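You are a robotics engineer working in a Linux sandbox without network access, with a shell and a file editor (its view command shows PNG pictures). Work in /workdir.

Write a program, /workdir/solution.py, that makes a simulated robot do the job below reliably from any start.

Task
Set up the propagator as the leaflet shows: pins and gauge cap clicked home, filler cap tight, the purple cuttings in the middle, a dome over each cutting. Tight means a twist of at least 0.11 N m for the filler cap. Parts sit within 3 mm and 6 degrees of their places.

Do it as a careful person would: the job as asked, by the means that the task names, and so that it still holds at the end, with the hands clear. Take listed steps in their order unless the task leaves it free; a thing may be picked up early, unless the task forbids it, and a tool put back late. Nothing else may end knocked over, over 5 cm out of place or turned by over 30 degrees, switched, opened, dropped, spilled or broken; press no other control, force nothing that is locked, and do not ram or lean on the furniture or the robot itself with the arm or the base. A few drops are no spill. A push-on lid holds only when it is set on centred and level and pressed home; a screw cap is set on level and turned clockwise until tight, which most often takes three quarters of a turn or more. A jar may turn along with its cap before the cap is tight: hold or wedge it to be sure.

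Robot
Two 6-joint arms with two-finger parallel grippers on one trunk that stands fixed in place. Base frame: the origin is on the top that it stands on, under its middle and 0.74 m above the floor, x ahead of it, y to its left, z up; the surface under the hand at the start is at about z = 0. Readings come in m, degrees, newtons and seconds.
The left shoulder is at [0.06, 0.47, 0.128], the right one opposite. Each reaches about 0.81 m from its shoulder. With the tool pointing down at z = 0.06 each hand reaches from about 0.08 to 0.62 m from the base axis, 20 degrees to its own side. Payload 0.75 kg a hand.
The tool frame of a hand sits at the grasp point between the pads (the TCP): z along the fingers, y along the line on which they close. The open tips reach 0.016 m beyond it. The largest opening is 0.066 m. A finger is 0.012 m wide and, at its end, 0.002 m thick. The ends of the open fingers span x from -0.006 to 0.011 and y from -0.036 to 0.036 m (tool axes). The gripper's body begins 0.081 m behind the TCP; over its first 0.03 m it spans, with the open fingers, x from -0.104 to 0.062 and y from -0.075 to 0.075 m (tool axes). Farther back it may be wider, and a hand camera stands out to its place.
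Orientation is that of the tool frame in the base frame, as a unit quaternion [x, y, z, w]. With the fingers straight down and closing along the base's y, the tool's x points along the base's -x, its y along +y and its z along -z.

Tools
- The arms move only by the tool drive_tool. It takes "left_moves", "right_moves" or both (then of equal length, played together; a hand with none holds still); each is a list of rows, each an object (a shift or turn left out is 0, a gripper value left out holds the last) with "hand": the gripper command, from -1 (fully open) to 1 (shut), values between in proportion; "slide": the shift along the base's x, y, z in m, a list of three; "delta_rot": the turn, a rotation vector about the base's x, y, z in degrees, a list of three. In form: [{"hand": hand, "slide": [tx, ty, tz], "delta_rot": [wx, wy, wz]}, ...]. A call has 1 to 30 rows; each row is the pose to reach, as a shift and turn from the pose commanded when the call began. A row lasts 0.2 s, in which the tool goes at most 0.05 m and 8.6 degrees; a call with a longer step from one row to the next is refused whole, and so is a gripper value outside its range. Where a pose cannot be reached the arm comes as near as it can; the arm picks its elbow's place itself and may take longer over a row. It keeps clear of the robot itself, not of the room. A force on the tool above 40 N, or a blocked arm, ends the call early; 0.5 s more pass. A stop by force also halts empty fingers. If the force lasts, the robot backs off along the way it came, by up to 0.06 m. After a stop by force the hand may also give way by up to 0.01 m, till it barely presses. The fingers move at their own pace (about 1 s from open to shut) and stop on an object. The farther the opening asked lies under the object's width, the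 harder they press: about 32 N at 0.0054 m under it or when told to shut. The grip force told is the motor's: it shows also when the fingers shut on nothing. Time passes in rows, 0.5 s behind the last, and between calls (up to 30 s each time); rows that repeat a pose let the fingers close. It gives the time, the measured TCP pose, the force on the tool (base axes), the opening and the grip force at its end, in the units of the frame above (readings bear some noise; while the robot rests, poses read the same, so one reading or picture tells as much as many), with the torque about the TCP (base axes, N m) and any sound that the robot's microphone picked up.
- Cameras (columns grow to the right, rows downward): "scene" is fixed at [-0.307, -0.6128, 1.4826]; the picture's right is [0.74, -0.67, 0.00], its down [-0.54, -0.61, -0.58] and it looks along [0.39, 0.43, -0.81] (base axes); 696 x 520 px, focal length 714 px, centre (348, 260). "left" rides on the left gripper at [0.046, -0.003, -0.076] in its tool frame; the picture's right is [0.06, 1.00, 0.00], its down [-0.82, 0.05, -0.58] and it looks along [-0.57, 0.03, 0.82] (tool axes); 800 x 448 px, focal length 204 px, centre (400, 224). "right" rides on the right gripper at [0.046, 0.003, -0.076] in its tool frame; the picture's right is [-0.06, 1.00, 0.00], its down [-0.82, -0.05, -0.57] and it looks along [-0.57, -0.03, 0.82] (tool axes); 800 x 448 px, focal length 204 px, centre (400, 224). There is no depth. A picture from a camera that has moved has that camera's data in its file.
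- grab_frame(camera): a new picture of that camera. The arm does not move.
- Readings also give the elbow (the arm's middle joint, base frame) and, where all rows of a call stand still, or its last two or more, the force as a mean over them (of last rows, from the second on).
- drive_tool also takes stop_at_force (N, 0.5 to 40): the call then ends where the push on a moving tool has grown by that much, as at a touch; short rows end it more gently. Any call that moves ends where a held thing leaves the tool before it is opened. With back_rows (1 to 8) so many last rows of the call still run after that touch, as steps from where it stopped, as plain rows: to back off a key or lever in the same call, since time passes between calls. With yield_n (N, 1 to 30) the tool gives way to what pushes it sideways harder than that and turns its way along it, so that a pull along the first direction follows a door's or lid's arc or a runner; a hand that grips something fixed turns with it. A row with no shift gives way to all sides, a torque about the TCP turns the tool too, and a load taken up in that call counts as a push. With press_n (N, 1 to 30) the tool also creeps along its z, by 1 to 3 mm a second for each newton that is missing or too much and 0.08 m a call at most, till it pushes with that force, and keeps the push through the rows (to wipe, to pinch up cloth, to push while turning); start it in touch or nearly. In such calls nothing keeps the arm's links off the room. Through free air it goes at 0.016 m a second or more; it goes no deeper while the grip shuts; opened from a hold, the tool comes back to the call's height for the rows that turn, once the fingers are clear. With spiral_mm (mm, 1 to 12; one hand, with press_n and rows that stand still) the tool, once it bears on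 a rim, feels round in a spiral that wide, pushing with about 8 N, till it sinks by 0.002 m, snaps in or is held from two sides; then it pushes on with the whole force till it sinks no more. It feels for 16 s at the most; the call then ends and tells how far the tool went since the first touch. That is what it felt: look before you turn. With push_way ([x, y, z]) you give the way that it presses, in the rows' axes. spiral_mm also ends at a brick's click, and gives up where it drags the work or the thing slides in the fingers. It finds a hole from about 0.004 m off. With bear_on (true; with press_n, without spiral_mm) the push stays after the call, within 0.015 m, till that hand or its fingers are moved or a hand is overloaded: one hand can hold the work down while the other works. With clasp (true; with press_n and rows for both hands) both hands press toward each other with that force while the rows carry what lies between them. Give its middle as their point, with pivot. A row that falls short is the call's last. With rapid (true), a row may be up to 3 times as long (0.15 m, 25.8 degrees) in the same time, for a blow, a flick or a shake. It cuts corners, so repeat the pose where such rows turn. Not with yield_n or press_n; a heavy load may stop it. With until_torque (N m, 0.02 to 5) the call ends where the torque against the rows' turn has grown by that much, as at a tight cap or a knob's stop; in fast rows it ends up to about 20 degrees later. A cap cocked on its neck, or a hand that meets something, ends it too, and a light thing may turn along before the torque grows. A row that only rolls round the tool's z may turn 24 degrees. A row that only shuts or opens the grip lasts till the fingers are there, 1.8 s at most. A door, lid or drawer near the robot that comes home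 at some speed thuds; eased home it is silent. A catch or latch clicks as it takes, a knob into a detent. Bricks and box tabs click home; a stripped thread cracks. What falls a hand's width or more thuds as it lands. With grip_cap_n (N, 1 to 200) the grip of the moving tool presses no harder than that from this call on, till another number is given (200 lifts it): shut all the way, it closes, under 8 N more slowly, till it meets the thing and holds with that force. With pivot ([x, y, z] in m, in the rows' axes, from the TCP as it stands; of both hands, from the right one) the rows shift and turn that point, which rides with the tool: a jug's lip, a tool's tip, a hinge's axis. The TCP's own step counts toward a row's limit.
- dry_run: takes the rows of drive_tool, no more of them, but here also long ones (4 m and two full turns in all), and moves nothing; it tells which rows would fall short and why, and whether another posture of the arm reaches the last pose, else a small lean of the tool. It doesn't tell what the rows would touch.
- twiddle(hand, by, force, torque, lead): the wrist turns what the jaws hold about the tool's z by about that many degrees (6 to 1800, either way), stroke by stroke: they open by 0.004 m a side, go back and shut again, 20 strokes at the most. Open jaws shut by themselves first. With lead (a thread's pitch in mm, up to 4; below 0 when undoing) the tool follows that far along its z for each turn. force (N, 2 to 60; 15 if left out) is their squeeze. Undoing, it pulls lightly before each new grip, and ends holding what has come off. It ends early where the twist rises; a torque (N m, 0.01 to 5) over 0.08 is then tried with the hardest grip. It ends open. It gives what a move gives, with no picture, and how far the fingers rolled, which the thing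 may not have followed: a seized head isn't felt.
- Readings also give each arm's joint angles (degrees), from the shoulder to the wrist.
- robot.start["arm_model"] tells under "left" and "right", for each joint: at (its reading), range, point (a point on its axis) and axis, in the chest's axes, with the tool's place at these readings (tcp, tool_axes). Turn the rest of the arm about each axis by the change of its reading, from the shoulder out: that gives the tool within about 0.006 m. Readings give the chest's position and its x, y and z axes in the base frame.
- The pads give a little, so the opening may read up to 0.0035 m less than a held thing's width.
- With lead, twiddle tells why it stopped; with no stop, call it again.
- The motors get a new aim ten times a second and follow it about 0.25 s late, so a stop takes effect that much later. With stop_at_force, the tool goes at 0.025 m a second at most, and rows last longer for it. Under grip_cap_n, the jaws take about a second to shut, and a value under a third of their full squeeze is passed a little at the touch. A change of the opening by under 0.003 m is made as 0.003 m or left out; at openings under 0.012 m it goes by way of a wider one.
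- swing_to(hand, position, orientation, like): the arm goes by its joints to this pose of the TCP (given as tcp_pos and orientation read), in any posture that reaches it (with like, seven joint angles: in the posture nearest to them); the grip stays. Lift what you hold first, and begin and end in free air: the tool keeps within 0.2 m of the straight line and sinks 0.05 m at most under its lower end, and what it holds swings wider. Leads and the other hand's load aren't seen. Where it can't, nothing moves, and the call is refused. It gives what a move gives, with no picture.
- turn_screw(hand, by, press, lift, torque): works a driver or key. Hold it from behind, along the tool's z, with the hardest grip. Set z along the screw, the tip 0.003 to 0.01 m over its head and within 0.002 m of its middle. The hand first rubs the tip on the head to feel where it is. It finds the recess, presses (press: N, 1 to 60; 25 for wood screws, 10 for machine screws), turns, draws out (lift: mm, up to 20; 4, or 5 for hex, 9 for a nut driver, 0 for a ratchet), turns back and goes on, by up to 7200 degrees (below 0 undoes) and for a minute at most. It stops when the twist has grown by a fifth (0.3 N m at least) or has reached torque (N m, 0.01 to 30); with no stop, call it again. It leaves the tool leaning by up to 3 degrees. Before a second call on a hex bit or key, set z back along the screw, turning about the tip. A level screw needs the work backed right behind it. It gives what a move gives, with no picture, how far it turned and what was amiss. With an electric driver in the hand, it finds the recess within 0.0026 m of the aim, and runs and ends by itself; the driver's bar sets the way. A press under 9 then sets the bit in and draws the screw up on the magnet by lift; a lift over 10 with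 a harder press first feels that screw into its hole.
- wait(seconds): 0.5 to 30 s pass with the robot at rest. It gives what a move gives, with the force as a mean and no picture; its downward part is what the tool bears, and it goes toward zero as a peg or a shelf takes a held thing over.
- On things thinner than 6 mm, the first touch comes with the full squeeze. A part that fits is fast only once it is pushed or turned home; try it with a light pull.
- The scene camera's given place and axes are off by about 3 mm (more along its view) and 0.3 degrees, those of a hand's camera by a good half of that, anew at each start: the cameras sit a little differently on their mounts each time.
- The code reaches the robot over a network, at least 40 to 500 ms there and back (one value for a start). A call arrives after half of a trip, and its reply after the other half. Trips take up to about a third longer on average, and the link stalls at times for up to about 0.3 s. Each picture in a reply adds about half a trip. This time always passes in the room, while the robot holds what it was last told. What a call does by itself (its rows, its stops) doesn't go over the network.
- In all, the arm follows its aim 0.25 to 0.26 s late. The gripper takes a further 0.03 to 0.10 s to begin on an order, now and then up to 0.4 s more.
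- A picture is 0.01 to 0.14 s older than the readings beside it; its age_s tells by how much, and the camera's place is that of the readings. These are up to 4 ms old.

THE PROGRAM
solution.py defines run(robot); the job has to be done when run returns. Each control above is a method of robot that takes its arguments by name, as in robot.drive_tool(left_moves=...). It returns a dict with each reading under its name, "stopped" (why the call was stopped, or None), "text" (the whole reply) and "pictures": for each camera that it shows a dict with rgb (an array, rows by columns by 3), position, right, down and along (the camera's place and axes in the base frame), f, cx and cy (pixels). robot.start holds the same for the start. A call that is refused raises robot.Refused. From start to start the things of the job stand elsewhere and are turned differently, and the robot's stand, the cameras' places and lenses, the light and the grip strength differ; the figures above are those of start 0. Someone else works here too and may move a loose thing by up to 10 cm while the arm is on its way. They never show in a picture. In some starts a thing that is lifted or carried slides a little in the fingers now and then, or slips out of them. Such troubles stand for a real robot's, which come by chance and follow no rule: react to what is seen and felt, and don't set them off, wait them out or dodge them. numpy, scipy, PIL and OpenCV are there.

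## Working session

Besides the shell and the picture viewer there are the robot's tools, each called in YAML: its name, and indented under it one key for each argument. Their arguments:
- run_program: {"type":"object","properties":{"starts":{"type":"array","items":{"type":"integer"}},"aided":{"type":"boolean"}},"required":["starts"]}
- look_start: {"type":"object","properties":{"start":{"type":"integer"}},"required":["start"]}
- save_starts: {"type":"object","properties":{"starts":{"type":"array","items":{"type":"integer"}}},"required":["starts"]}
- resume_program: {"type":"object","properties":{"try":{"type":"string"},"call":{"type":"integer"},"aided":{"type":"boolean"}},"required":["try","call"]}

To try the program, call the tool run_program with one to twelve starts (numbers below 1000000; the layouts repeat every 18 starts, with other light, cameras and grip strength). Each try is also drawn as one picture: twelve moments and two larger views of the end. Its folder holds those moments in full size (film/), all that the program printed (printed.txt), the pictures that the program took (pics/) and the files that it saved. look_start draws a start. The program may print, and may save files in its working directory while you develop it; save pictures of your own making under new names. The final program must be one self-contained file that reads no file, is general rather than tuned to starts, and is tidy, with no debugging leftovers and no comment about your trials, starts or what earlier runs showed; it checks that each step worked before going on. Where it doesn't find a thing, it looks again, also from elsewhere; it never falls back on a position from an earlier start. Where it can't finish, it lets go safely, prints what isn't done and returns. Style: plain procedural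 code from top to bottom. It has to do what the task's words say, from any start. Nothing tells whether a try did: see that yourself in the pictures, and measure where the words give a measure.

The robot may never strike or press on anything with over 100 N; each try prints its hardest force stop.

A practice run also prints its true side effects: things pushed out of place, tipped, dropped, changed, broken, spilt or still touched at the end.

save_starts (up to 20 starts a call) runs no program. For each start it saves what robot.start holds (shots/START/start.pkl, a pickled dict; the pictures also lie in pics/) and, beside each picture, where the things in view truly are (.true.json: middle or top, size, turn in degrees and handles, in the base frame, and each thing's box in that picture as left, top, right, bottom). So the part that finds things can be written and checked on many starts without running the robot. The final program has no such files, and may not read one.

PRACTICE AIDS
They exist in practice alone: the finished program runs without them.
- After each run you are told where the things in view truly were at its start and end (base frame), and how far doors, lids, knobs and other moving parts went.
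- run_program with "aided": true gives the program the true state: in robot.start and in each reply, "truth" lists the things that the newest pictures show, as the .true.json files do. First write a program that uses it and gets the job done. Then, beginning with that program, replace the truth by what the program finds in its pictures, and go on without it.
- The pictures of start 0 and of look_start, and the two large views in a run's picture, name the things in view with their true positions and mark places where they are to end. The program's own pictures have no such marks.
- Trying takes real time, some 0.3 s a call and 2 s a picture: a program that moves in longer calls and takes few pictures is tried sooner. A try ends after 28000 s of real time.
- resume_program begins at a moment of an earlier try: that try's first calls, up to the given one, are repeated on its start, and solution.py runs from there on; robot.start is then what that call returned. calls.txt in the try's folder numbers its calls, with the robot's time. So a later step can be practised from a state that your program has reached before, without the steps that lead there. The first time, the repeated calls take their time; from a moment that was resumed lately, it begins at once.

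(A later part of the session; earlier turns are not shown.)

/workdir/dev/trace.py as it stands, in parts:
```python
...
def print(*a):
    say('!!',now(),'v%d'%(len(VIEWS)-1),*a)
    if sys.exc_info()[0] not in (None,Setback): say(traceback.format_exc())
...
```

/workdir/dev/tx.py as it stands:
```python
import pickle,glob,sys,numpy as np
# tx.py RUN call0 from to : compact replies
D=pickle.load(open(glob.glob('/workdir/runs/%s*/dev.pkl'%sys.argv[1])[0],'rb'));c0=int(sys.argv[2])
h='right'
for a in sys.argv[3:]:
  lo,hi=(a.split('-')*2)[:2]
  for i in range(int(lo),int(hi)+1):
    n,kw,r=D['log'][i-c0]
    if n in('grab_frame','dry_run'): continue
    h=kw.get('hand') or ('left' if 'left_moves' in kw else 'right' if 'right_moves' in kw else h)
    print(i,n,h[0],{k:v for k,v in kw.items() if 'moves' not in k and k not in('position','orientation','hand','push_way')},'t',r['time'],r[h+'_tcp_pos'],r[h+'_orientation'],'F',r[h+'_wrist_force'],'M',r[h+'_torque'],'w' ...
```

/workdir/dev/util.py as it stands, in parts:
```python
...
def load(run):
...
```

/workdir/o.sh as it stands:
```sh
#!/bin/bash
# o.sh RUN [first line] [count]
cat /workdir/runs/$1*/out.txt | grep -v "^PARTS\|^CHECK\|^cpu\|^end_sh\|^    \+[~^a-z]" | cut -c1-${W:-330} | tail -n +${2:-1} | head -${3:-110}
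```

View /workdir/v/a.png

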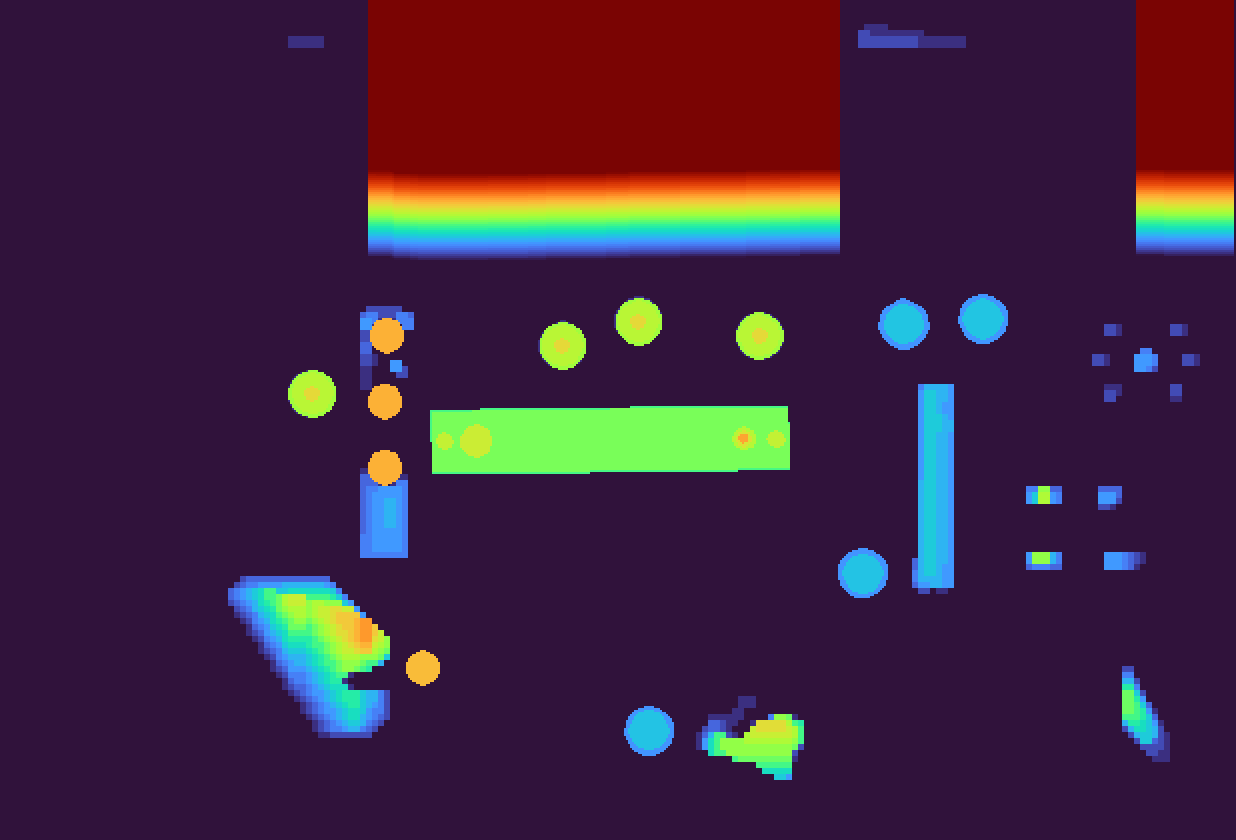

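```bash
cd /workdir/dev && grep "dry_run" ../runs/029_start31/out.txt | head -4 | cut -c1-700; python - <<'E'
import pickle,glob
D=pickle.load(open('/workdir/runs/029_start31/dev.pkl','rb'))
for n,(name,kw,r) in enumerate(D['log']):
    if name=='dry_run' and 500<n<512: print(n,r['text'][:900],'\n')
E
sed -n 1,60p ../runs/029_start28/out.txt | cut -c1-520 | grep -v "^cpu\|^CHECK\|end_sh"
```

```text
   [506 dry_run] left hand would fall short: row 15, 16, 17, 18 (row 15: the arm would meet the robot's body; short by 0.004 m and 0.0 degrees; no clear posture reaches the last pose from here; it does with the tool turned by [-19.0, 23.0, 1.0] degrees about the base axes)
   [507 dry_run] left hand would fall short: row 15, 16, 17, 18 (row 15: the arm would meet the robot's body; short by 0.01 m and 0.0 degrees; no clear posture reaches the last pose from here; it does with the tool turned by [23.0, 19.0, -1.0] degrees about the base axes)
   [521 dry_run] left hand would fall short: row 15, 16, 17, 18 (row 15: the arm would meet the robot's body; short by 0.005 m and 0.0 degrees; no clear posture reaches the last pose from here; it does with the tool turned by [-19.0, 23.0, 1.0] degrees about the base axes)
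   [522 dry_run] left hand would fall short: row 15, 16, 17, 18 (row 15: the arm would meet the robot's body; short by 0.012 m and 0.0 degrees; no clear posture reaches the last pose from here; it does with the tool turned by [23.0, 19.0, 0.0] degrees about the base axes)
506 left hand would fall short: row 15, 16, 17, 18 (row 15: the arm would meet the robot's body; short by 0.004 m and 0.0 degrees; no clear posture reaches the last pose from here; it does with the tool turned by [-19.0, 23.0, 1.0] degrees about the base axes) 

507 left hand would fall short: row 15, 16, 17, 18 (row 15: the arm would meet the robot's body; short by 0.01 m and 0.0 degrees; no clear posture reaches the last pose from here; it does with the tool turned by [23.0, 19.0, -1.0] degrees about the base axes) 

PARTS trough@[328 196  30] q1.00; dome@[465  53  46] q1.00; dome@[485 168  46] q1.00; dome@[473 273  46] q1.00; dome@[460 382  46] q1.00; pin@[164 -57   8] ax[-0.92 -0.39 -0.02] q0.99; pin@[120  59   8] ax[-0.13  0.99 -0.  ] q0.99; cutting@[392 456  53] q0.97; cutting@[326 456  53] q0.97; cutting@[458 455  53] q0.96; pot@[480 -66  20] q0.96; cutting@[260 457  53] q0.96; pot@[ 563 -129   20] q0.96; pot@[137 269  20] q0.93; pot@[380 -41  20] q0.90; float@[ 421 -147   48] q0.89; filler cap@[188 427   8] q0.88; deck@[2
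== INSTALL ('deck', 0, 52)
PLAN 93 v28 deck@[232 191  13] left take yaw-2 tilt0 put yaw3 tilt0 
  shut 18.7 32.3
  lined 120 v33 [-0.46  0.32 13.96]
  lower [0. 0. 0.] off [0.04 0.07 0.81]
  MISFIT 128 v35 deck [0.48 0.14 0.15] 
== INSTALL ('pin', -166, -6.2)
PLAN 130 v36 pin@[120  59   8] ax[-0.13  0.99 -0.  ] left take yaw-82 tilt0 put yaw-29 tilt0 via [0.14  0.077 0.008]
  shut 15.3 33.0
PLAN 155 v40 pin@[124  86   8] ax[-0.87  0.5   0.  ] left take yaw150 tilt40 put yaw93 tilt50 
  v40 see pin [0.32, 0.98]  [1.9 1.7 0. ] [-0.3 -0.5  0.8]
  shut 15.3 32.9
  lined 186 v44 [ 0.26 -0.05 25.35]
  lower [ 0.  0. 12.] off [-0.78 -0.63 14.2 ]
  lower [0. 0. 9.] off [-0.29  0.28 10.6 ]
  shut 0.0 24.0
  push 202 6 [2.0, -0.6, 16.5] [ 1.24 -1.5   3.88] yaw-30 tilt1
   [203 drive_tool] heard: snap
  push 203 11 [2.3, -0.1, 21.0] [ 0.91 -1.39  2.46] yaw-29 tilt0
  MISFIT 207 v47 pin [ 0.66 -0.15  1.29] 
== INSTALL ('pin', 166, -6.2)
PLAN 210 v48 pin@[164 -57   8] ax[-0.92 -0.39 -0.02] right take yaw-157 tilt41 put yaw18 tilt50 
  shut 15.3 33.2
  lined 245 v53 [ 0.52 -0.1  24.93]
  lower [ 0.  0. 12.] off [-0.42  0.39 14.85]
  lower [0. 0. 9.] off [ 0.1  -0.95  9.01]
  shut 0.0 23.2
  push 261 6 [3.6, 6.1, 19.4] [ 1.86  3.15 10.18] yaw60 tilt16
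   [262 drive_tool] heard: snap
  push 262 11 [3.6, 8.1, 19.4] [0.1  0.85 3.72] yaw60 tilt14
  MISFIT 266 v56 pin [ 0.9  -0.28  1.1 ] 
== INSTALL ('filler cap', -134, 15.5)
PLAN 269 v57 filler cap@[188 427   8] left take yaw-14 tilt0 put yaw-41 tilt0 
   [275 drive_tool] left hand out of reach, approached as far as the arm can: row 2 (row 2: the arm would meet the robot's body; short by 0.006 m and 0.0 degrees)
!! 276 v57 the left arm did not get through; trying again
SEARCH 278 v58 filler cap {}
  after search ['filler cap@[188 426   8]'] []
PLAN 293 v62 filler cap@[188 426   8] left take yaw-15 tilt0 put yaw-41 tilt0 
   [303 drive_tool] left hand out of reach, approached as far as the arm can: row 1 (row 1: the arm would meet the robot's body; short by 0.003 m and 0.0 degrees)
!! 304 v63 the left arm did not get through; trying again
SEARCH 306 v64 filler cap {}
  after search ['filler cap@[188 426   8]'] []
   [320 dry_run] left hand would fall short: row 15, 16, 17, 18 (row 15: the arm would meet the robot's body; short by 0.003 m and 0.0 degrees; no clear posture reaches the last pose from here; it does with the tool turned by [-8.0, 29.0, 1.0] degrees about the base axes)
   [321 dry_run] left hand would fall short: row 13, 14, 15, 16, 17, 18 (row 13: the arm would meet the robot's body; short by 0.012 m and 0.0 degrees; no clear posture reaches the last pose from here)
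PLAN 323 v68 filler cap@[188 426   8] left take yaw-14 tilt0 put yaw-41 tilt0 
  shut 30.7 32.9
  v70 held filler cap [0.58, 0.64, 0.6, 0.7]  [-0.5 -0.1 -0.2] [ 0.1 -3.5  0. ]
  lined 345 v72 [-0.5  -0.16 16.98]
  lower [0. 0. 3.] off [0.26 0.18 5.16]
  push 349 5 [0.1, -0.3, 17.3] [-0.14 -0.2   1.01] yaw-41 tilt2
```

```bash
cd /workdir && W=230 ./o.sh 029_start30 1 150
```

```text
== INSTALL ('deck', 0, 52)
PLAN 93 v28 deck@[251  55  13] left take yaw177 tilt0 put yaw0 tilt0 
  v28 see deck [0.79, 0.79, 0.79]  [-1.2  0.9  0. ] [ 0. -0.  0.]
  shut 18.5 33.1
  lined 122 v33 [-0.19 -0.21 10.74]
  lower [0. 0. 0.] off [-0.5  -0.72  1.46]
  MISFIT 130 v35 deck [0.38 0.26 0.17] 
== INSTALL ('pin', -166, -6.2)
PLAN 133 v36 pin@[75 69  8] ax[-0.3  -0.95 -0.01] right take yaw72 tilt0 put yaw89 tilt0 via [0.174 0.096 0.008]
  shut 15.2 33.3
PLAN 165 v40 pin@[174  78   8] ax[-0. -1.  0.] left take yaw-90 tilt40 put yaw89 tilt50 
  v40 see pin [0.21, 0.97, 0.97]  [-5.8 -0.8 -0. ] [0.6 0.  0.6]
  shut 15.2 32.7
  v43 see deck [0.65, 0.99, 0.97]  [-2.1 -3.1 -0.5] [ 0.1  0.2 -0.1]
  lined 193 v44 [ 0.03 -0.6  25.81]
  lower [ 0.  0. 12.] off [-0.15 -0.41 14.14]
  lower [0. 0. 9.] off [ 0.52  0.54 10.88]
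  shut 0.0 25.0
  v46 see deck [0.73, 0.73, 0.72, 0.72]  [1.1 1.4 0. ] [-0.  -0.   0.1]
  push 208 6 [1.2, -2.2, 15.1] [ 0.42 -0.62  1.08] yaw-30 tilt0
  push 209 11 [4.9, -2.7, 13.4] [ 0.1  -0.95  0.  ] yaw-30 tilt0
   [210 drive_tool] heard: snap
  push 210 16 [-2.1, -2.0, 8.6] [-0.74 -0.23 -3.17] yaw-30 tilt0
  MISFIT 214 v47 pin [ 0.09 -0.37  1.27] 
== INSTALL ('pin', 166, -6.2)
PLAN 217 v48 pin@[ 182 -238    8] ax[-0.98 -0.19 -0.01] right take yaw-168 tilt40 put yaw14 tilt49 
   [235 drive_tool] stopped in row 1 (right hand): the force on the tool passed its limit at 53 N (the readings are from after the stop); the commanded pose is now the measured one
  shut 28.9 0.0
  shut 15.5 33.3
  lined 260 v53 [-0.42 -0.58 25.79]
  lower [ 0.  0. 12.] off [-0.31 -0.28 14.67]
  lower [0. 0. 9.] off [ 0.1   0.54 11.46]
  shut 0.0 23.3
  push 276 6 [6.5, 4.8, 11.5] [ 8.53 -7.87 -1.86] yaw57 tilt14
  push 277 11 [-2.9, -12.9, 6.4] [ 8.54 -8.83 -4.86] yaw57 tilt13
  push 278 16 [7.0, 4.0, 15.8] [  8.15 -10.03  -7.14] yaw57 tilt13
  push 279 21 [3.3, -1.9, 14.9] [  8.97 -11.32 -10.45] yaw57 tilt13
  push 280 26 [1.4, -6.3, 14.1] [  8.98 -12.7  -13.39] yaw57 tilt12
  push 281 31 [11.1, 9.5, 26.8] [  9.01 -12.83 -13.51] yaw57 tilt12
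  push 282 36 [7.0, 6.3, 28.0] [  9.12 -12.84 -13.41] yaw57 tilt12
  shut 0.0 22.8
  push 293 6 [6.7, 4.9, 10.4] [ 7.43 -6.66 -1.43] yaw58 tilt14
  push 294 11 [-3.5, -10.8, 7.1] [ 7.39 -7.61 -2.63] yaw58 tilt14
  push 295 16 [5.0, -1.7, 13.4] [ 7.78 -8.1  -4.06] yaw58 tilt14
  push 296 21 [6.7, -1.2, 15.8] [  8.38 -11.59  -9.56] yaw57 tilt13
   [297 drive_tool] heard: snap
  push 297 26 [3.2, -5.6, 16.3] [  8.63 -12.02 -11.48] yaw57 tilt12
  MISFIT 301 v57 pin [ 0.55 -0.38  1.66] 
== INSTALL ('filler cap', -134, 15.5)
   [303 dry_run] left hand would fall short: row 16, 17, 18 (row 16: the arm would meet the robot's body; short by 0.008 m and 0.0 degrees; no clear posture reaches the last pose from here; it does with the tool turned by [12.0, 8
PLAN 305 v58 filler cap@[ 82 335   8] left take yaw-74 tilt14 put yaw-75 tilt14 via [ 0.174  0.078 -0.   ]
  shut 30.0 32.8
  v60 held filler cap [0.97]  [ 0.8 -0.2 -1.3] [-0.1 -1.2 -0. ]
PLAN 330 v62 filler cap@[174  78   8] left take yaw-45 tilt0 put yaw-45 tilt0 
  v62 see filler cap [0.85, 0.83, 0.83]  [-0.6  1.9  0.3] [-0.1  1.3  0. ]
  shut 30.0 33.0
  v64 held filler cap [0.78, 0.78]  [-0.1  0.2 -0.6] [-0.2 -2.6 -0. ]
  lined 351 v66 [ 0.02  0.05 17.06]
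  lower [0. 0. 3.] off [ 0.06 -0.08  5.39]
  push 355 5 [1.6, -2.6, 15.6] [-0.14  0.08  1.02] yaw-45 tilt2
  shut 29.2 33.0
  push 371 5 [0.9, -1.1, 10.0] [ 0.13 -0.41  0.8 ] yaw-45 tilt1
  shut 29.6 33.2
  push 385 5 [3.6, -3.5, 16.7] [ 0.57 -0.35  0.85] yaw-45 tilt2
  shut 30.0 32.8
  push 399 5 [-1.9, 2.3, 13.6] [0.03 0.34 0.82] yaw-45 tilt2
  shut 30.0 32.8
  push 413 5 [2.0, -0.5, 14.8] [0.26 0.2  0.8 ] yaw-45 tilt2
  shut 30.0 33.4
  push 427 5 [2.8, -0.4, 11.9] [0.41 0.31 0.83] yaw-44 tilt2
  shut 29.6 32.6
  push 441 5 [3.4, -2.0, 9.4] [0.48 0.55 0.8 ] yaw-45 tilt2
  screwed 55 0.04 [0.04, 0.08, 0.11, 0.18, 0.35, 0.32]
  v68 see filler cap [0.94]  [ 1.6 -0.5 -0.2] [ 0.4  0.8 -0. ]
  MISFIT 447 v68 filler cap [ 0.36 -0.33  0.88] 
== INSTALL ('tube', 134, -36.2)
PLAN 449 v69 tube@[414 -26  36] left take yaw-44 tilt30 put yaw-90 tilt29 
  shut 21.8 18.9
  lined 474 v73 [-0.1  -0.66 56.09]
  lower [ 0.  0. 42.] off [ 5.13  1.37 46.78]
  v74 held tube [0.22, 0.22, 0.83, 0.83]  [ 2.4 -1.7 -3.7] [ 1.3  3.8 -1. ]
  lined 484 v76 [ 0.28  0.18 57.71]
  lower [ 0.  0. 42.] off [-1.34 -1.31 41.55]
  v77 held tube [0.73, 0.73, 0.86, 0.85]  [-2.2  0.7  1.1] [-1.1 -2.4  0.2]
  lower [0. 0. 2.] off [0.43 0.89 5.67]
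  MISFIT 496 v78 tube [0.34 0.23 0.12] 
== INSTALL ('float', 134, -34.2)
PLAN 499 v79 float@[ 421 -184   48] right take yaw74 tilt30 put yaw59 tilt29 
  shut 7.8 26.2
  lined 527 v82 [ 0.73 -0.42 74.32]
  lower [ 0.  0. 60.] off [ 0.56 -0.23 64.16]
  lower [0. 0. 2.] off [2.03 0.43 3.09]
  MISFIT 540 v84 float [0.43 0.4  0.49] 
== INSTALL ('gauge cap', 134, 27.8)
PLAN 543 v85 gauge cap@[389 490  10] ax[ 0.05 -1.   -0.01] left take yaw93 tilt0 put yaw-90 tilt0 via [ 0.132 -0.102  0.011]
  v85 see gauge cap [0.73, 0.74, 0.76]  [-1.3  1.2 -0.1] [-0.4  0.  -0.8]
  shut 20.4 18.8
PLAN 572 v89 gauge cap@[132 -76  11] ax[0. 1. 0.] right take yaw90 tilt40 put yaw14 tilt49 
  v89 see gauge cap [0.33, 0.73, 0.81]  [ 3.5 -2.4 -1.7] [ 0.4 -0.  -0.5]
  shut 21.1 17.6
  lined 613 v95 [-0.12 -0.38 29.54]
  lower [ 0.  0. 14.] off [ 1.62 -1.85 11.12]
  lined 623 v97 [-0.63 -0.09 10.99]
  lower [0. 0. 3.] off [-1.    1.94  6.99]
  lined 639 v101 [-0.3  -0.35 10.37]
  lower [0. 0. 3.] off [0.79 0.86 6.75]
  lined 651 v104 [ 0.21 -1.46 11.59]
  lower [-2. -0.  3.] off [-0.6  -0.64  7.41]
  lined 675 v109 [-0.17  0.92 10.55]
  lower [2. 0. 3.] off [-1.73  2.61  6.88]
  lined 687 v112 [-1.86 -0.33 10.98]
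  lower [-0.  2.  3.] off [-2.32  0.27  7.79]
  lined 711 v117 [ 1.79 -0.31 11.24]
  lower [ 0. -2.  3.] off [1.89 1.29 7.45]
!! 715 v118 the gauge cap does not go in; trying again
  v119 held gauge cap [0.63, 0.63, 0.82, 0.83]  [ 0.1 -0.5  2.1] [ 0.3  2.1 -0.4]
SEARCH 727 v120 gauge cap {}
  after search ['gauge cap@[151 -80   9] ax[0.03 1.   0.02]'] []
PLAN 742 v124 gauge cap@[151 -80   9] ax[0.03 1.   0.02] right take yaw88 tilt38 put yaw104 tilt50 
  shut 20.7 19.2
  lined 784 v130 [ 0.06 -0.07 27.33]
  lower [ 0.  0. 14.] off [-0.79  1.84 14.65]
  lined 792 v132 [ 0.28  0.16 12.66]
  lower [0. 0. 3.] off [-1.01  0.09  6.01]
  shut 0.0 25.7
  push 807 6 [2.6, 5.8, 17.9] [-1.9  -1.52  4.79] yaw59 tilt29
   [808 drive_tool] heard: snap
  push 808 11 [0.8, 1.6, 18.9] [-1.87 -2.14  3.99] yaw60 tilt29
  MISFIT 812 v135 gauge cap [ 1.25 -0.39  1.21] 
== INSTALL ('pot', -87, -10.2)
PLAN 815 v136 pot@[ 423 -109   20] left take yaw-29 tilt42 put yaw-120 tilt42 
  v136 see pot [0.3, 0.8, 0.79]  [-3.6  0.9  0. ] [0. 0. 0.]
  shut 37.4 15.4
  v138 held pot [0.52, 0.88, 0.88, 0.88]  [-2.2 -0.7  1.6] [ 0.2  0.3 -0.2]
  lined 839 v140 [-1.12 -0.19 31.29]
  lower [0. 0. 1.] off [-1.24 -0.03  1.72]
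  MISFIT 849 v142 pot [1.52 0.5  0.46] 
== INSTALL ('pot', -29, -10.2)
PLAN 851 v143 pot@[  47 -120   20] left take yaw-89 tilt14 put yaw-45 tilt14 
  shut 37.7 15.2
  lined 878 v147 [-0.78  1.16 31.24]
  lower [0. 0. 1.] off [ 0.26  0.19 -1.06]
  MISFIT 888 v149 pot [0.35 0.59 0.39] 
== INSTALL ('pot', 29, -10.2)
PLAN 891 v150 pot@[ 565 -206   20] right take yaw29 tilt15 put yaw75 tilt15 via [ 0.18  -0.002 -0.   ]
  shut 38.1 14.9
  v152 held pot [0.67, 0.84]  [-1.7  0.1  0.5] [-0.1  0.3  0. ]
PLAN 922 v154 pot@[180  -2  20] left take yaw-75 tilt0 put yaw-60 tilt0 
  v154 see pot [0.95]  [-1.  -1.4  0.9] [-0.  -0.3  0. ]
   [935 drive_tool] stopped in row 3 (left hand): the held thing left the tool; the commanded pose is now the measured one
```

```bash
cd /workdir && W=200 ./o.sh 029_start30 149 75; cd dev; python tx.py 029_start30 0 228-240 | cut -c1-330
```

```text
  v154 see pot [0.95]  [-1.  -1.4  0.9] [-0.  -0.3  0. ]
   [935 drive_tool] stopped in row 3 (left hand): the held thing left the tool; the commanded pose is now the measured one
  shut 12.9 0.1
!! 935 v155 the fingers missed the pot; trying again
SEARCH 937 v156 pot {}
  after search ['pot@[347 252  62]', 'pot@[ 489 -249   20]', 'pot@[346 193  63]', 'pot@[187  -2  19]'] []
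PLAN 954 v160 pot@[187  -2  19] left take yaw-45 tilt0 put yaw-90 tilt0 
  BLOCKED 962 [3.0, -10.1, -2.3]
!! 962 v160 the fingers do not get down to the pot; trying again
SEARCH 964 v161 pot {}
  after search ['pot@[347 252  62]', 'pot@[ 489 -249   20]', 'pot@[346 193  63]', 'pot@[187  -2  19]'] []
PLAN 981 v165 pot@[187  -2  19] left take yaw-104 tilt0 put yaw-120 tilt0 
  BLOCKED 989 [-1.7, 1.5, -6.1]
!! 989 v165 the fingers do not get down to the pot; trying again
SEARCH 991 v166 pot {}
  after search ['pot@[347 252  62]', 'pot@[ 489 -249   20]', 'pot@[346 193  63]', 'pot@[187  -2  19]'] []
PLAN 1008 v170 pot@[187  -2  19] left take yaw-134 tilt0 put yaw59 tilt0 
  shut 38.1 15.0
  lined 1035 v174 [-0.47  0.42 32.43]
  lower [0. 0. 1.] off [-0.54  0.13  0.25]
  MISFIT 1045 v176 pot [0.14 0.36 0.45] 
== INSTALL ('pot', 87, -10.2)
PLAN 1048 v177 pot@[ 489 -249   20] right take yaw89 tilt29 put yaw-90 tilt30 
  shut 38.1 15.4
  lined 1089 v183 [-1.63 -1.6  30.01]
  lower [0. 0. 1.] off [-1.59  0.9   2.71]
  MISFIT 1098 v185 pot [0.7  1.1  0.12] 
== INSTALL ('cutting', -87, -8.2, 'green')
PLAN 1101 v186 cutting@[309 381  53] left take yaw-29 tilt0 put yaw-60 tilt0 
  shut 24.8 4.1
  v191 leaves 0.99 [ 0 -4]
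  lined 1130 v191 [ 0.99 -0.37 43.21]
  lower [0. 0. 3.] off [0.55 0.24 3.61]
  MISFIT 1140 v193 cutting [ 0.51 -0.01  0.02] [0.   0.98]
== INSTALL ('cutting', -29, -8.2, 'purple')
PLAN 1142 v194 cutting@[375 381  53] left take yaw60 tilt0 put yaw-75 tilt0 
  shut 24.4 4.7
  lined 1170 v199 [ 0.54 -0.22 44.04]
  lower [0. 0. 3.] off [-0.21 -1.06  2.41]
  MISFIT 1180 v201 cutting [0.54 0.02 0.  ] [0.93 0.  ]
== INSTALL ('cutting', 29, -8.2, 'purple')
PLAN 1182 v202 cutting@[243 380  54] left take yaw-30 tilt0 put yaw-75 tilt0 
  shut 25.2 4.2
  v205 leaves 0.91 [  0 -12]
  lined 1208 v206 [ 0.72  0.32 43.13]
  lower [0. 0. 3.] off [-1.28  0.27  1.85]
  v207 leaves 0.22 [ -2 -30]
!! 1213 v207 the cutting has shifted in the fingers; trying again
  LEG 1214 left [-27.59  20.    20.  ]
SEARCH 1225 v209 cutting {}
  after search ['cutting@[348 250  94]', 'cutting@[347 192  93]', 'cutting@[540 396  50]', 'cutting@[ 86 -49  13] ax[-0.28  0.96 -0.02]'] []
PLAN 1242 v213 cutting@[ 86 -49  13] ax[-0.28  0.96 -0.02] left take yaw-73 tilt1 put yaw-120 tilt0 via [0.149 0.035 0.015]
  shut 25.2 3.4
PLAN 1275 v218 cutting@[174  78  15] ax[0.5  0.87 0.  ] left take yaw59 tilt40 put yaw14 tilt49 
  v218 see cutting [0.38, 0.37, 0.91]  [ 2.5  6.1 -1. ] [-0.8  0.4  0.1]
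  shut 24.8 5.0
  v222 see deck [0.3, 0.68, 0.71, 0.71]  [-3.1  0.3 -0.1] [-0.   0.  -0.8]
  lined 1307 v223 [-0.87 -1.25 41.34]
  lower [0. 0. 3.] off [-0.65 -1.3   2.05]
  MISFIT 1317 v225 cutting [ 0.49 -0.05  0.01] [0.87 0.  ]
== INSTALL ('cutting', 87, -8.2, 'green')
PLAN 1319 v226 cutting@[540 396  50] left take yaw0 tilt0 put yaw-91 tilt0 
  shut 25.2 3.9
  v230 see deck [0.17, 0.74, 0.76, 0.75]  [ 3.1 -0.7 -0.1] [0.  0.  0.8]
  lined 1346 v231 [ 0.28 -0.68 44.08]
  lower [0. 0. 3.] off [ 0.1  -0.11  3.74]
  MISFIT 1356 v233 cutting [0.53 0.08 0.01] [0.   0.98]
== INSTALL ('dome', -87, 18.6)
PLAN 1358 v234 dome@[448 274  46] left take yaw-30 tilt0 put yaw-30 tilt0 
  shut 12.6 14.4
  lined 1382 v238 [ 0.87 -0.62 76.59]
  lower [ 0.  0. 18.] off [-0.6  -1.86 16.19]
  lined 1397 v241 [ 0.23 -0.25 16.65]
  lower [0. 0. 1.] off [0.54 0.73 1.28]
  MISFIT 1406 v243 dome [ 0.06 -0.24  0.1 ] 
228 drive_tool r {'grip_cap_n': 200} t 356.8 [0.1677, -0.2445, 0.0165] [0.926, 0.122, 0.358, -0.018] F [0.4, 0.7, 6.6] M [-0.08, 0.0, -0.08] w 0.0303 []
229 drive_tool r {} t 357.8 [0.1676, -0.2441, 0.0165] [0.926, 0.121, 0.358, -0.02] F [-6.1, -5.3, 19.6] M [-0.32, 0.17, -0.18] w 0.0311 []
230 drive_tool r {} t 358.7 [0.1676, -0.244, 0.0165] [0.926, 0.119, 0.359, -0.02] F [-11.7, -7.6, 25.6] M [-0.47, 0.0, -0.36] w 0.0314 []
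231 drive_tool r {} t 359.7 [0.1676, -0.244, 0.0165] [0.925, 0.122, 0.36, -0.021] F [-13.7, -6.5, 25.5] M [-0.51, 0.01, -0.49] w 0.0314 []
232 drive_tool r {} t 360.6 [0.1675, -0.2439, 0.0164] [0.925, 0.122, 0.36, -0.021] F [-10.9, -10.1, 28.6] M [-0.48, 0.14, -0.35] w 0.0314 []
233 drive_tool r {} t 361.6 [0.1675, -0.2439, 0.0164] [0.924, 0.123, 0.361, -0.021] F [-11.7, -10.3, 29.8] M [-0.49, 0.17, -0.37] w 0.0314 []
234 drive_tool r {} t 362.6 [0.1674, -0.244, 0.0163] [0.924, 0.125, 0.36, -0.02] F [-13.6, -10.4, 27.0] M [-0.47, -0.27, -0.39] w 0.0311 []
235 drive_tool r {'grip_cap_n': 200} t 363.4 [0.1666, -0.2412, 0.0166] [0.924, 0.126, 0.359, -0.025] F [0.0, 2.9, 1.0] M [0.04, 0.25, 0.01] w 0.0289 [('stopped', 'stopped in row 1 (right hand): the force on the tool passed its limit at 53 N (the readings are from after the stop); the commanded pose is now the measured one'), ('s
236 drive_tool r {'grip_cap_n': 200} t 364.6 [0.1667, -0.2417, 0.0166] [0.924, 0.125, 0.359, -0.024] F [-0.7, 4.6, -0.5] M [0.16, 0.29, 0.15] w 0.0292 [('stops so far', '1, the hardest at 53 N')]
237 drive_tool r {} t 365.5 [0.1679, -0.2437, 0.0212] [0.924, 0.122, 0.361, -0.024] F [-0.8, 10.6, -7.4] M [0.12, 0.23, 0.17] w 0.0296 [('stops so far', '1, the hardest at 53 N')]
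238 drive_tool r {} t 366.5 [0.1676, -0.2442, 0.0191] [0.924, 0.122, 0.361, -0.021] F [-0.6, -3.0, 5.5] M [-0.12, -0.18, -0.16] w 0.0296 [('stops so far', '1, the hardest at 53 N')]
239 drive_tool r {} t 367.4 [0.1676, -0.2438, 0.0184] [0.925, 0.121, 0.36, -0.022] F [-0.8, -2.0, 4.5] M [-0.1, -0.14, -0.16] w 0.0296 [('stops so far', '1, the hardest at 53 N')]
240 drive_tool r {} t 368.4 [0.1682, -0.2449, 0.0172] [0.925, 0.122, 0.358, -0.019] F [-1.6, -4.2, 4.2] M [-0.05, -0.26, -0.08] w 0.0296 [('stops so far', '1, the hardest at 53 N')]
```

```bash
cd /workdir/dev && export OPENBLAS_NUM_THREADS=1 && G=1.2 python show.py 029_start30 4 350 48:pin:90 49:pin:90 50:pin:90 56:pin:120 154:pot:130 155:pot:130 156:pot:130 157:pot:130 160:pot:130 161:pot:130 165:pot:130 166:pot:130
```

```text
(no output)
```

View /workdir/v/a.png

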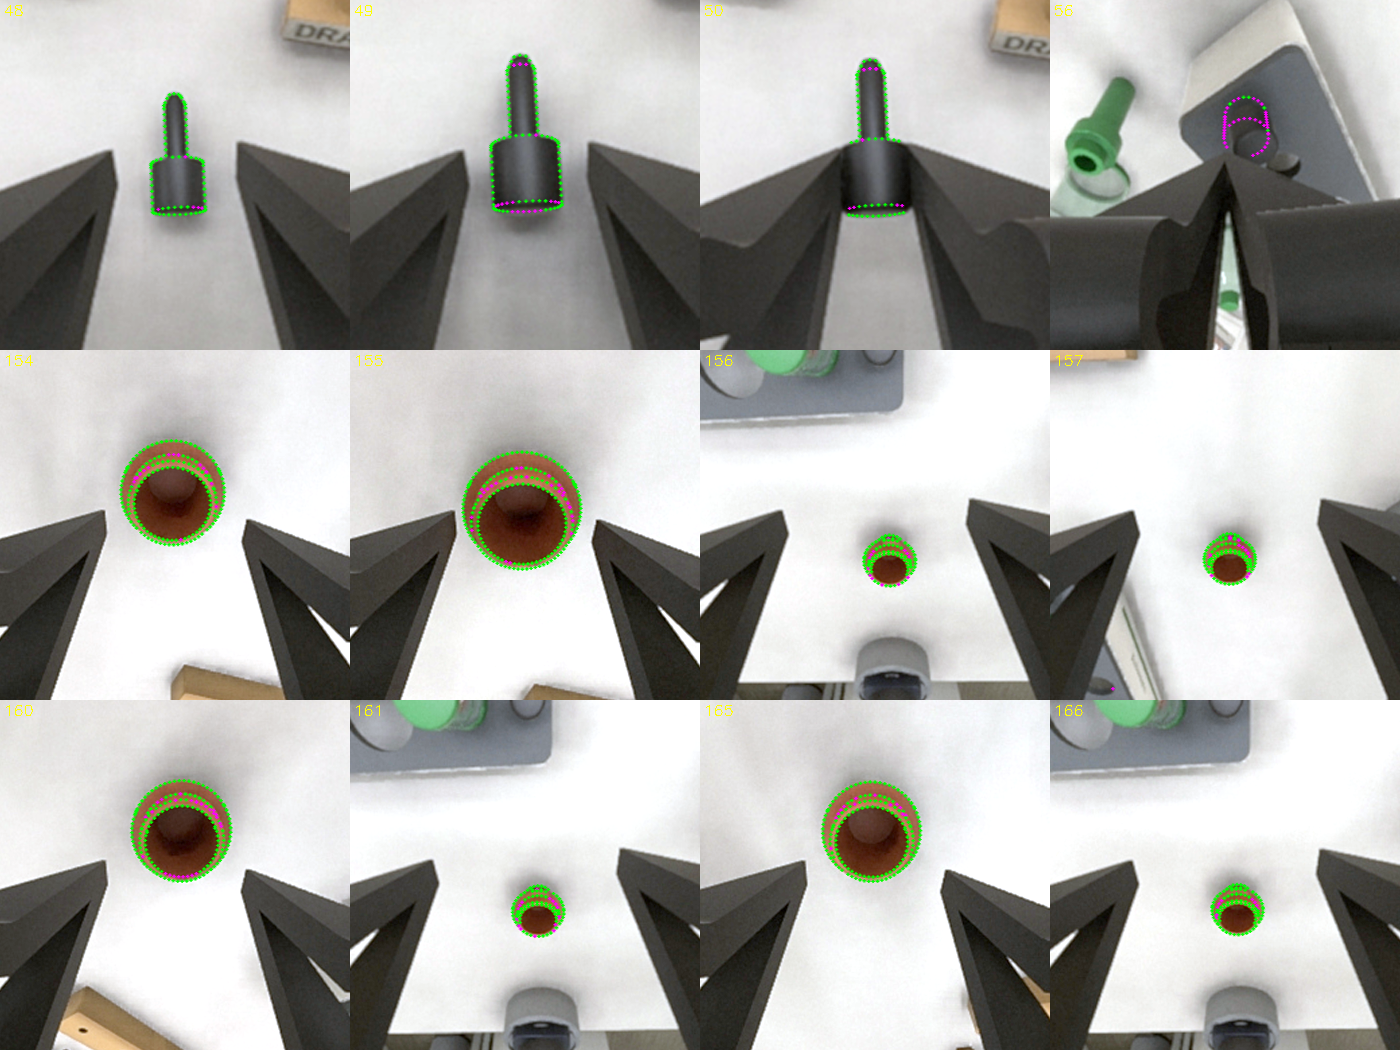

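```bash
cd /workdir/dev; python tx.py 029_start30 0 915-936 | cut -c1-170;  python tx.py 029_start30 0 955-963 | cut -c1-170; python tx.py 029_start30 0 1009-1024 | cut -c1-170; cat tx.py
```

```text
915 drive_tool r {} t 1252.5 [0.1811, -0.0098, 0.0546] [-0.627, 0.77, 0.062, 0.101] F [-0.9, 1.7, 5.4] M [-0.29, 0.03, -0.03] w 0.0381 [('stops so far', '1, the hardest a
916 drive_tool r {} t 1253.5 [0.1825, -0.0108, 0.0522] [-0.628, 0.769, 0.06, 0.101] F [-0.2, 1.8, 5.3] M [-0.28, 0.16, -0.05] w 0.0381 [('stops so far', '1, the hardest a
917 drive_tool r {} t 1255.1 [0.1816, -0.0112, 0.0443] [-0.627, 0.77, 0.062, 0.101] F [1.0, 3.3, 3.9] M [-0.32, 0.03, 0.02] w 0.0381 [('stops so far', '1, the hardest at 
918 drive_tool r {'grip_cap_n': 200} t 1256.4 [0.1811, -0.0112, 0.0438] [-0.626, 0.771, 0.063, 0.102] F [0.1, 2.6, 4.3] M [-0.32, 0.02, -0.02] w 0.0522 [('stops so far', 
919 drive_tool r {} t 1258.4 [0.1817, -0.0112, 0.0791] [-0.627, 0.77, 0.062, 0.1] F [0.0, -0.4, -7.9] M [0.26, -0.15, 0.0] w 0.0522 [('stops so far', '1, the hardest at 5
920 drive_tool r {} t 1264.5 [0.2977, -0.4708, 0.2579] [-0.032, 0.999, -0.004, -0.012] F [9.4, 0.9, 3.5] M [0.04, -0.31, 0.01] w 0.0522 [('stops so far', '1, the hardest 
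923 drive_tool l {'grip_cap_n': 200} t 1266.0 [0.3026, 0.574, 0.2694] [-0.025, 1.0, -0.007, 0.017] F [2.7, 1.6, 1.5] M [0.01, 0.08, -0.01] w 0.0529 [('stops so far', '1, 
924 drive_tool l {} t 1272.7 [0.1775, -0.0097, 0.0824] [0.584, 0.812, -0.019, -0.004] F [1.2, -5.2, 4.2] M [0.29, 0.16, -0.01] w 0.0529 [('stops so far', '1, the hardest 
925 drive_tool l {} t 1273.6 [0.1769, -0.0101, 0.0779] [0.584, 0.811, -0.018, -0.005] F [0.6, -2.8, 5.6] M [0.29, 0.13, -0.03] w 0.0529 [('stops so far', '1, the hardest 
926 wait l {'seconds': 0.5} t 1274.7 [0.1768, -0.01, 0.0775] [0.584, 0.811, -0.018, -0.005] F [1.3, -3.2, 4.3] M [0.29, 0.17, 0.03] w 0.0529 [('stops so far', '1, the har
928 drive_tool l {} t 1275.8 [0.1772, -0.01, 0.0697] [0.584, 0.811, -0.017, 0.0] F [1.7, -3.1, 4.8] M [0.28, 0.19, -0.01] w 0.0529 [('stops so far', '1, the hardest at 53
929 drive_tool l {} t 1277.3 [0.1764, -0.0096, 0.0601] [0.584, 0.811, -0.017, 0.0] F [0.5, -2.7, 4.8] M [0.3, 0.16, -0.02] w 0.0529 [('stops so far', '1, the hardest at 5
930 wait l {'seconds': 0.5} t 1278.4 [0.1765, -0.0093, 0.0585] [0.584, 0.811, -0.014, -0.001] F [-0.1, 1.7, 3.5] M [0.12, 0.12, 0.0] w 0.0529 [('stops so far', '1, the ha
932 drive_tool l {'grip_cap_n': 200} t 1279.7 [0.1763, -0.0093, 0.0582] [0.584, 0.811, -0.014, -0.001] F [-0.2, 4.6, 1.8] M [-0.05, 0.12, -0.02] w 0.0529 [('stops so far'
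933 drive_tool l {} t 1280.6 [0.175, -0.0098, 0.0568] [0.584, 0.811, -0.016, -0.004] F [-1.7, 7.7, 2.5] M [0.31, -0.02, -0.02] w 0.0529 [('stops so far', '1, the hardest 
934 drive_tool l {} t 1281.6 [0.1752, -0.0102, 0.0567] [0.584, 0.811, -0.017, -0.003] F [-1.1, 3.7, 2.6] M [0.29, 0.13, 0.03] w 0.0529 [('stops so far', '1, the hardest a
935 drive_tool l {'grip_cap_n': 15} t 1284.3 [0.175, -0.0115, 0.0582] [0.585, 0.811, -0.019, 0.001] F [1.3, -3.9, -0.6] M [0.22, 0.11, -0.01] w 0.0129 [('stopped', 'stopp
936 drive_tool l {'grip_cap_n': 200} t 1285.7 [0.1746, -0.0116, 0.0583] [0.585, 0.811, -0.019, 0.0] F [0.4, 0.2, -0.2] M [-0.03, -0.1, 0.04] w 0.0211 [('stops so far', '1
955 drive_tool l {'grip_cap_n': 200} t 1327.1 [0.2989, 0.5749, 0.274] [-0.024, 0.999, -0.008, 0.021] F [2.5, 1.7, 1.9] M [0.01, 0.09, -0.01] w 0.0522 [('stops so far', '1
956 drive_tool l {} t 1333.7 [0.1852, -0.0109, 0.0865] [0.356, 0.934, -0.025, -0.001] F [1.3, -3.9, 5.3] M [0.25, 0.07, -0.03] w 0.0522 [('stops so far', '1, the hardest 
957 drive_tool l {} t 1334.5 [0.1851, -0.0108, 0.0862] [0.356, 0.934, -0.025, -0.001] F [1.4, -2.7, 4.2] M [0.28, 0.09, 0.01] w 0.0522 [('stops so far', '1, the hardest a
958 wait l {'seconds': 0.5} t 1335.5 [0.1849, -0.0107, 0.086] [0.356, 0.934, -0.024, -0.002] F [1.0, -1.5, 4.3] M [0.26, 0.08, -0.03] w 0.0522 [('stops so far', '1, the h
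960 drive_tool l {} t 1337.2 [0.1852, -0.0093, 0.0787] [0.356, 0.934, -0.025, 0.001] F [0.5, 0.6, 4.0] M [0.03, 0.07, 0.04] w 0.0522 [('stops so far', '1, the hardest at 
961 drive_tool l {} t 1338.8 [0.1857, -0.0096, 0.0751] [0.356, 0.934, -0.028, 0.002] F [2.0, -4.2, 4.6] M [0.29, 0.17, 0.01] w 0.0522 [('stops so far', '1, the hardest at
962 drive_tool l {} t 1339.8 [0.1847, -0.0098, 0.0748] [0.356, 0.934, -0.026, 0.005] F [3.0, -10.1, -2.3] M [0.2, 0.09, -0.03] w 0.0522 [('stops so far', '1, the hardest 
963 drive_tool l {'grip_cap_n': 200} t 1341.1 [0.1848, -0.0103, 0.0751] [0.356, 0.934, -0.028, 0.006] F [4.6, -14.0, -0.8] M [0.3, 0.11, -0.02] w 0.0603 [('stops so far',
1009 drive_tool l {'grip_cap_n': 200} t 1436.5 [0.2992, 0.5757, 0.2732] [-0.024, 0.999, -0.008, 0.022] F [1.2, 1.4, -2.2] M [0.12, -0.14, -0.02] w 0.0522 [('stops so far'
1010 drive_tool l {} t 1443.2 [0.1818, -0.0123, 0.0878] [0.913, 0.408, -0.019, 0.012] F [1.1, -4.4, 4.1] M [0.31, 0.0, 0.0] w 0.0522 [('stops so far', '1, the hardest at 
1011 drive_tool l {} t 1444.1 [0.1814, -0.0115, 0.0844] [0.913, 0.407, -0.019, 0.011] F [1.3, -1.5, 4.0] M [0.32, -0.03, -0.02] w 0.0522 [('stops so far', '1, the hardest
1012 wait l {'seconds': 0.5} t 1445.2 [0.1813, -0.0114, 0.0839] [0.913, 0.407, -0.018, 0.011] F [1.1, -0.9, 4.4] M [0.33, -0.02, 0.0] w 0.0522 [('stops so far', '1, the h
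1014 drive_tool l {} t 1446.3 [0.1809, -0.0092, 0.0761] [0.913, 0.407, -0.018, 0.011] F [1.4, -5.2, 4.0] M [0.35, 0.0, -0.03] w 0.0522 [('stops so far', '1, the hardest a
1015 drive_tool l {} t 1447.2 [0.1797, -0.0089, 0.0735] [0.913, 0.407, -0.018, 0.01] F [1.8, -5.9, 4.2] M [0.29, -0.02, -0.09] w 0.0522 [('stops so far', '1, the hardest 
1016 drive_tool l {} t 1448.8 [0.1798, -0.0086, 0.07] [0.912, 0.41, -0.019, 0.012] F [2.2, -3.8, 4.9] M [0.36, 0.0, -0.06] w 0.0522 [('stops so far', '1, the hardest at 5
1017 drive_tool l {} t 1450.5 [0.1794, -0.008, 0.0611] [0.912, 0.41, -0.017, 0.01] F [-1.7, 6.8, 1.4] M [-0.15, 0.05, 0.0] w 0.0522 [('stops so far', '1, the hardest at 5
1018 wait l {'seconds': 0.5} t 1451.6 [0.1794, -0.008, 0.061] [0.912, 0.41, -0.016, 0.009] F [-0.1, 6.9, 0.6] M [-0.18, 0.1, 0.0] w 0.0522 [('stops so far', '1, the harde
1020 drive_tool l {'grip_cap_n': 200} t 1452.9 [0.1793, -0.0081, 0.0608] [0.912, 0.41, -0.016, 0.009] F [-1.5, 6.4, 0.8] M [-0.14, 0.03, 0.0] w 0.0522 [('stops so far', '
1021 drive_tool l {} t 1453.8 [0.1791, -0.0082, 0.0598] [0.912, 0.41, -0.017, 0.01] F [0.5, -0.8, 4.6] M [0.35, -0.02, -0.06] w 0.0522 [('stops so far', '1, the hardest a
1022 drive_tool l {} t 1454.8 [0.1789, -0.008, 0.0581] [0.912, 0.409, -0.018, 0.009] F [-1.3, 3.2, 2.2] M [-0.1, -0.12, 0.03] w 0.0522 [('stops so far', '1, the hardest a
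1023 drive_tool l {} t 1455.8 [0.18, -0.0076, 0.0563] [0.912, 0.411, -0.019, 0.007] F [-3.3, 10.5, 0.4] M [0.04, -0.07, -0.04] w 0.0522 [('stops so far', '1, the hardest 
1024 drive_tool l {'grip_cap_n': 15} t 1457.9 [0.1803, -0.0082, 0.0561] [0.911, 0.412, -0.018, 0.009] F [-3.9, 12.5, -0.5] M [-0.34, -0.19, 0.01] w 0.0381 [('stops so far
import pickle,glob,sys,numpy as np
# tx.py RUN call0 from to : compact replies
D=pickle.load(open(glob.glob('/workdir/runs/%s*/dev.pkl'%sys.argv[1])[0],'rb'));c0=int(sys.argv[2])
h='right'
for a in sys.argv[3:]:
  lo,hi=(a.split('-')*2)[:2]
  for i in range(int(lo),int(hi)+1):
    n,kw,r=D['log'][i-c0]
    if n in('grab_frame','dry_run'): continue
    h=kw.get('hand') or ('left' if 'left_moves' in kw else 'right' if 'right_moves' in kw else h)
    print(i,n,h[0],{k:v for k,v in kw.items() if 'moves' not in k and k not in('position','orientation','hand','push_way')},'t',r['time'],r[h+'_tcp_pos'],r[h+'_orientation'],'F',r[h+'_wrist_force'],'M',r[h+'_torque'],'w',r[h+'_width'],[ (k,v) for k,v in r.items() if not k.startswith(('left','right','chest','time','text')) and v])
```

```bash
cd /workdir/dev && export OPENBLAS_NUM_THREADS=1 && G=1.2 python show.py 029_start30 3 450 203:cutting:170:-15 204:cutting:170:-15 205:cutting:170:-15 206:cutting:170:-15 207:cutting:170:-15 208:cutting:170:-15; python tx.py 029_start30 0 1192-1224 | cut -c1-150
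```

```text
1192 drive_tool l {} t 1685.8 [0.2446, 0.3748, 0.0791] [0.228, 0.974, -0.018, 0.005] F [0.9, 1.5, 6.4] M [0.16, 0.29, -0.05] w 0.0429 [('stops so far'
1193 drive_tool l {} t 1687.5 [0.2449, 0.3748, 0.0658] [0.228, 0.974, -0.018, 0.005] F [1.3, 0.3, 5.7] M [0.11, 0.32, -0.04] w 0.0429 [('stops so far'
1194 wait l {'seconds': 0.5} t 1688.6 [0.2446, 0.3749, 0.0655] [0.228, 0.974, -0.018, 0.005] F [0.9, 0.7, 5.6] M [0.13, 0.28, 0.0] w 0.0429 [('stops s
1196 drive_tool l {'grip_cap_n': 200} t 1689.9 [0.2444, 0.375, 0.0653] [0.228, 0.974, -0.018, 0.004] F [0.5, 1.1, 5.5] M [0.11, 0.27, -0.06] w 0.0429 
1197 drive_tool l {} t 1690.8 [0.2456, 0.3744, 0.065] [0.228, 0.974, -0.016, 0.008] F [-1.0, 1.6, 4.2] M [0.07, 0.34, 0.0] w 0.0429 [('stops so far', 
1198 drive_tool l {} t 1691.8 [0.247, 0.3733, 0.0647] [0.224, 0.974, -0.017, 0.011] F [1.0, 0.5, 6.0] M [0.21, 0.24, -0.08] w 0.0429 [('stops so far',
1199 drive_tool l {} t 1692.8 [0.2455, 0.3731, 0.0638] [0.228, 0.973, -0.018, 0.008] F [-0.2, -0.6, 1.5] M [-0.05, -0.33, -0.01] w 0.0429 [('stops so 
1200 drive_tool l {'grip_cap_n': 5} t 1695.4 [0.2446, 0.3732, 0.0632] [0.228, 0.974, -0.017, 0.005] F [1.0, 0.7, 5.2] M [0.01, 0.11, -0.03] w 0.0252 [
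1201 wait l {'seconds': 0.5} t 1696.5 [0.2446, 0.3732, 0.0632] [0.228, 0.974, -0.017, 0.005] F [1.0, -0.9, 5.0] M [0.04, 0.06, 0.02] w 0.0248 [('stops
1203 drive_tool l {} t 1698.7 [0.2415, 0.3743, 0.1005] [0.228, 0.973, -0.017, -0.002] F [1.3, 1.1, -9.4] M [-0.14, -0.3, -0.03] w 0.0248 [('stops so f
1204 wait l {'seconds': 0.5} t 1699.8 [0.2417, 0.3741, 0.1009] [0.228, 0.973, -0.018, -0.001] F [1.5, -0.6, -8.2] M [-0.15, -0.26, 0.0] w 0.0248 [('st
1206 drive_tool l {} t 1705.6 [0.3451, 0.1258, 0.1561] [0.592, 0.806, -0.018, 0.0] F [3.9, -2.0, 5.0] M [0.2, 0.23, 0.03] w 0.0248 [('stops so far', '
1207 wait l {'seconds': 0.5} t 1706.6 [0.345, 0.1259, 0.1557] [0.592, 0.806, -0.018, -0.001] F [2.1, -1.4, 4.1] M [0.24, 0.22, 0.0] w 0.0248 [('stops 
1209 drive_tool l {} t 1708.9 [0.3447, 0.1248, 0.1394] [0.592, 0.806, -0.018, 0.001] F [0.5, 0.3, 7.2] M [0.18, 0.28, -0.05] w 0.0248 [('stops so far'
1210 drive_tool l {} t 1710.5 [0.3455, 0.126, 0.127] [0.59, 0.807, -0.02, 0.003] F [-2.6, 4.4, 6.8] M [0.09, 0.14, -0.01] w 0.0252 [('stops so far', '
1211 drive_tool l {} t 1712.1 [0.345, 0.1278, 0.1144] [0.589, 0.808, -0.018, 0.002] F [1.1, 1.3, 10.1] M [0.26, 0.26, 0.0] w 0.0252 [('stops so far', 
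1212 wait l {'seconds': 0.5} t 1713.1 [0.345, 0.128, 0.1135] [0.589, 0.808, -0.017, 0.002] F [0.0, 0.1, 8.4] M [0.3, 0.25, 0.0] w 0.0248 [('stops so f
1215 drive_tool l {} t 1719.0 [0.1187, -0.0928, 0.0798] [0.591, 0.806, -0.021, 0.0] F [0.2, -5.8, 5.6] M [0.32, 0.0, 0.03] w 0.0248 [('stops so far', 
1216 wait l {'seconds': 0.5} t 1720.0 [0.1187, -0.0927, 0.0793] [0.591, 0.806, -0.02, -0.001] F [-0.1, -5.4, 4.4] M [0.28, 0.01, 0.04] w 0.0248 [('sto
1218 drive_tool l {} t 1721.1 [0.1197, -0.0895, 0.0704] [0.591, 0.806, -0.014, -0.008] F [0.1, -6.4, 3.7] M [0.32, -0.09, 0.04] w 0.0248 [('stops so f
1219 drive_tool l {} t 1722.0 [0.1201, -0.0915, 0.0736] [0.591, 0.806, -0.018, -0.005] F [-0.8, 5.6, -6.7] M [-0.32, -0.05, -0.01] w 0.0248 [('stops s
1220 drive_tool l {} t 1723.0 [0.12, -0.0906, 0.0735] [0.59, 0.807, -0.019, -0.004] F [3.6, -28.3, 1.7] M [0.29, 0.06, -0.02] w 0.0248 [('stops so far
1221 drive_tool l {} t 1724.0 [0.1192, -0.0922, 0.067] [0.592, 0.806, -0.019, -0.002] F [-0.8, 8.5, 1.8] M [0.02, -0.05, -0.07] w 0.0248 [('stops so f
1222 drive_tool l {'grip_cap_n': 200} t 1725.5 [0.119, -0.0921, 0.0666] [0.592, 0.806, -0.019, -0.003] F [-0.2, 0.0, 1.6] M [0.1, -0.02, 0.0] w 0.044 
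1223 drive_tool l {} t 1728.5 [0.118, -0.0801, 0.1542] [0.594, 0.804, -0.021, -0.001] F [3.3, -29.0, 6.4] M [0.31, 0.09, -0.03] w 0.044 [('stops so fa
1224 drive_tool l {'grip_cap_n': 200} t 1729.8 [0.1179, -0.0798, 0.1541] [0.594, 0.804, -0.022, 0.0] F [3.7, -28.4, 5.4] M [0.32, 0.1, -0.05] w 0.0518
```

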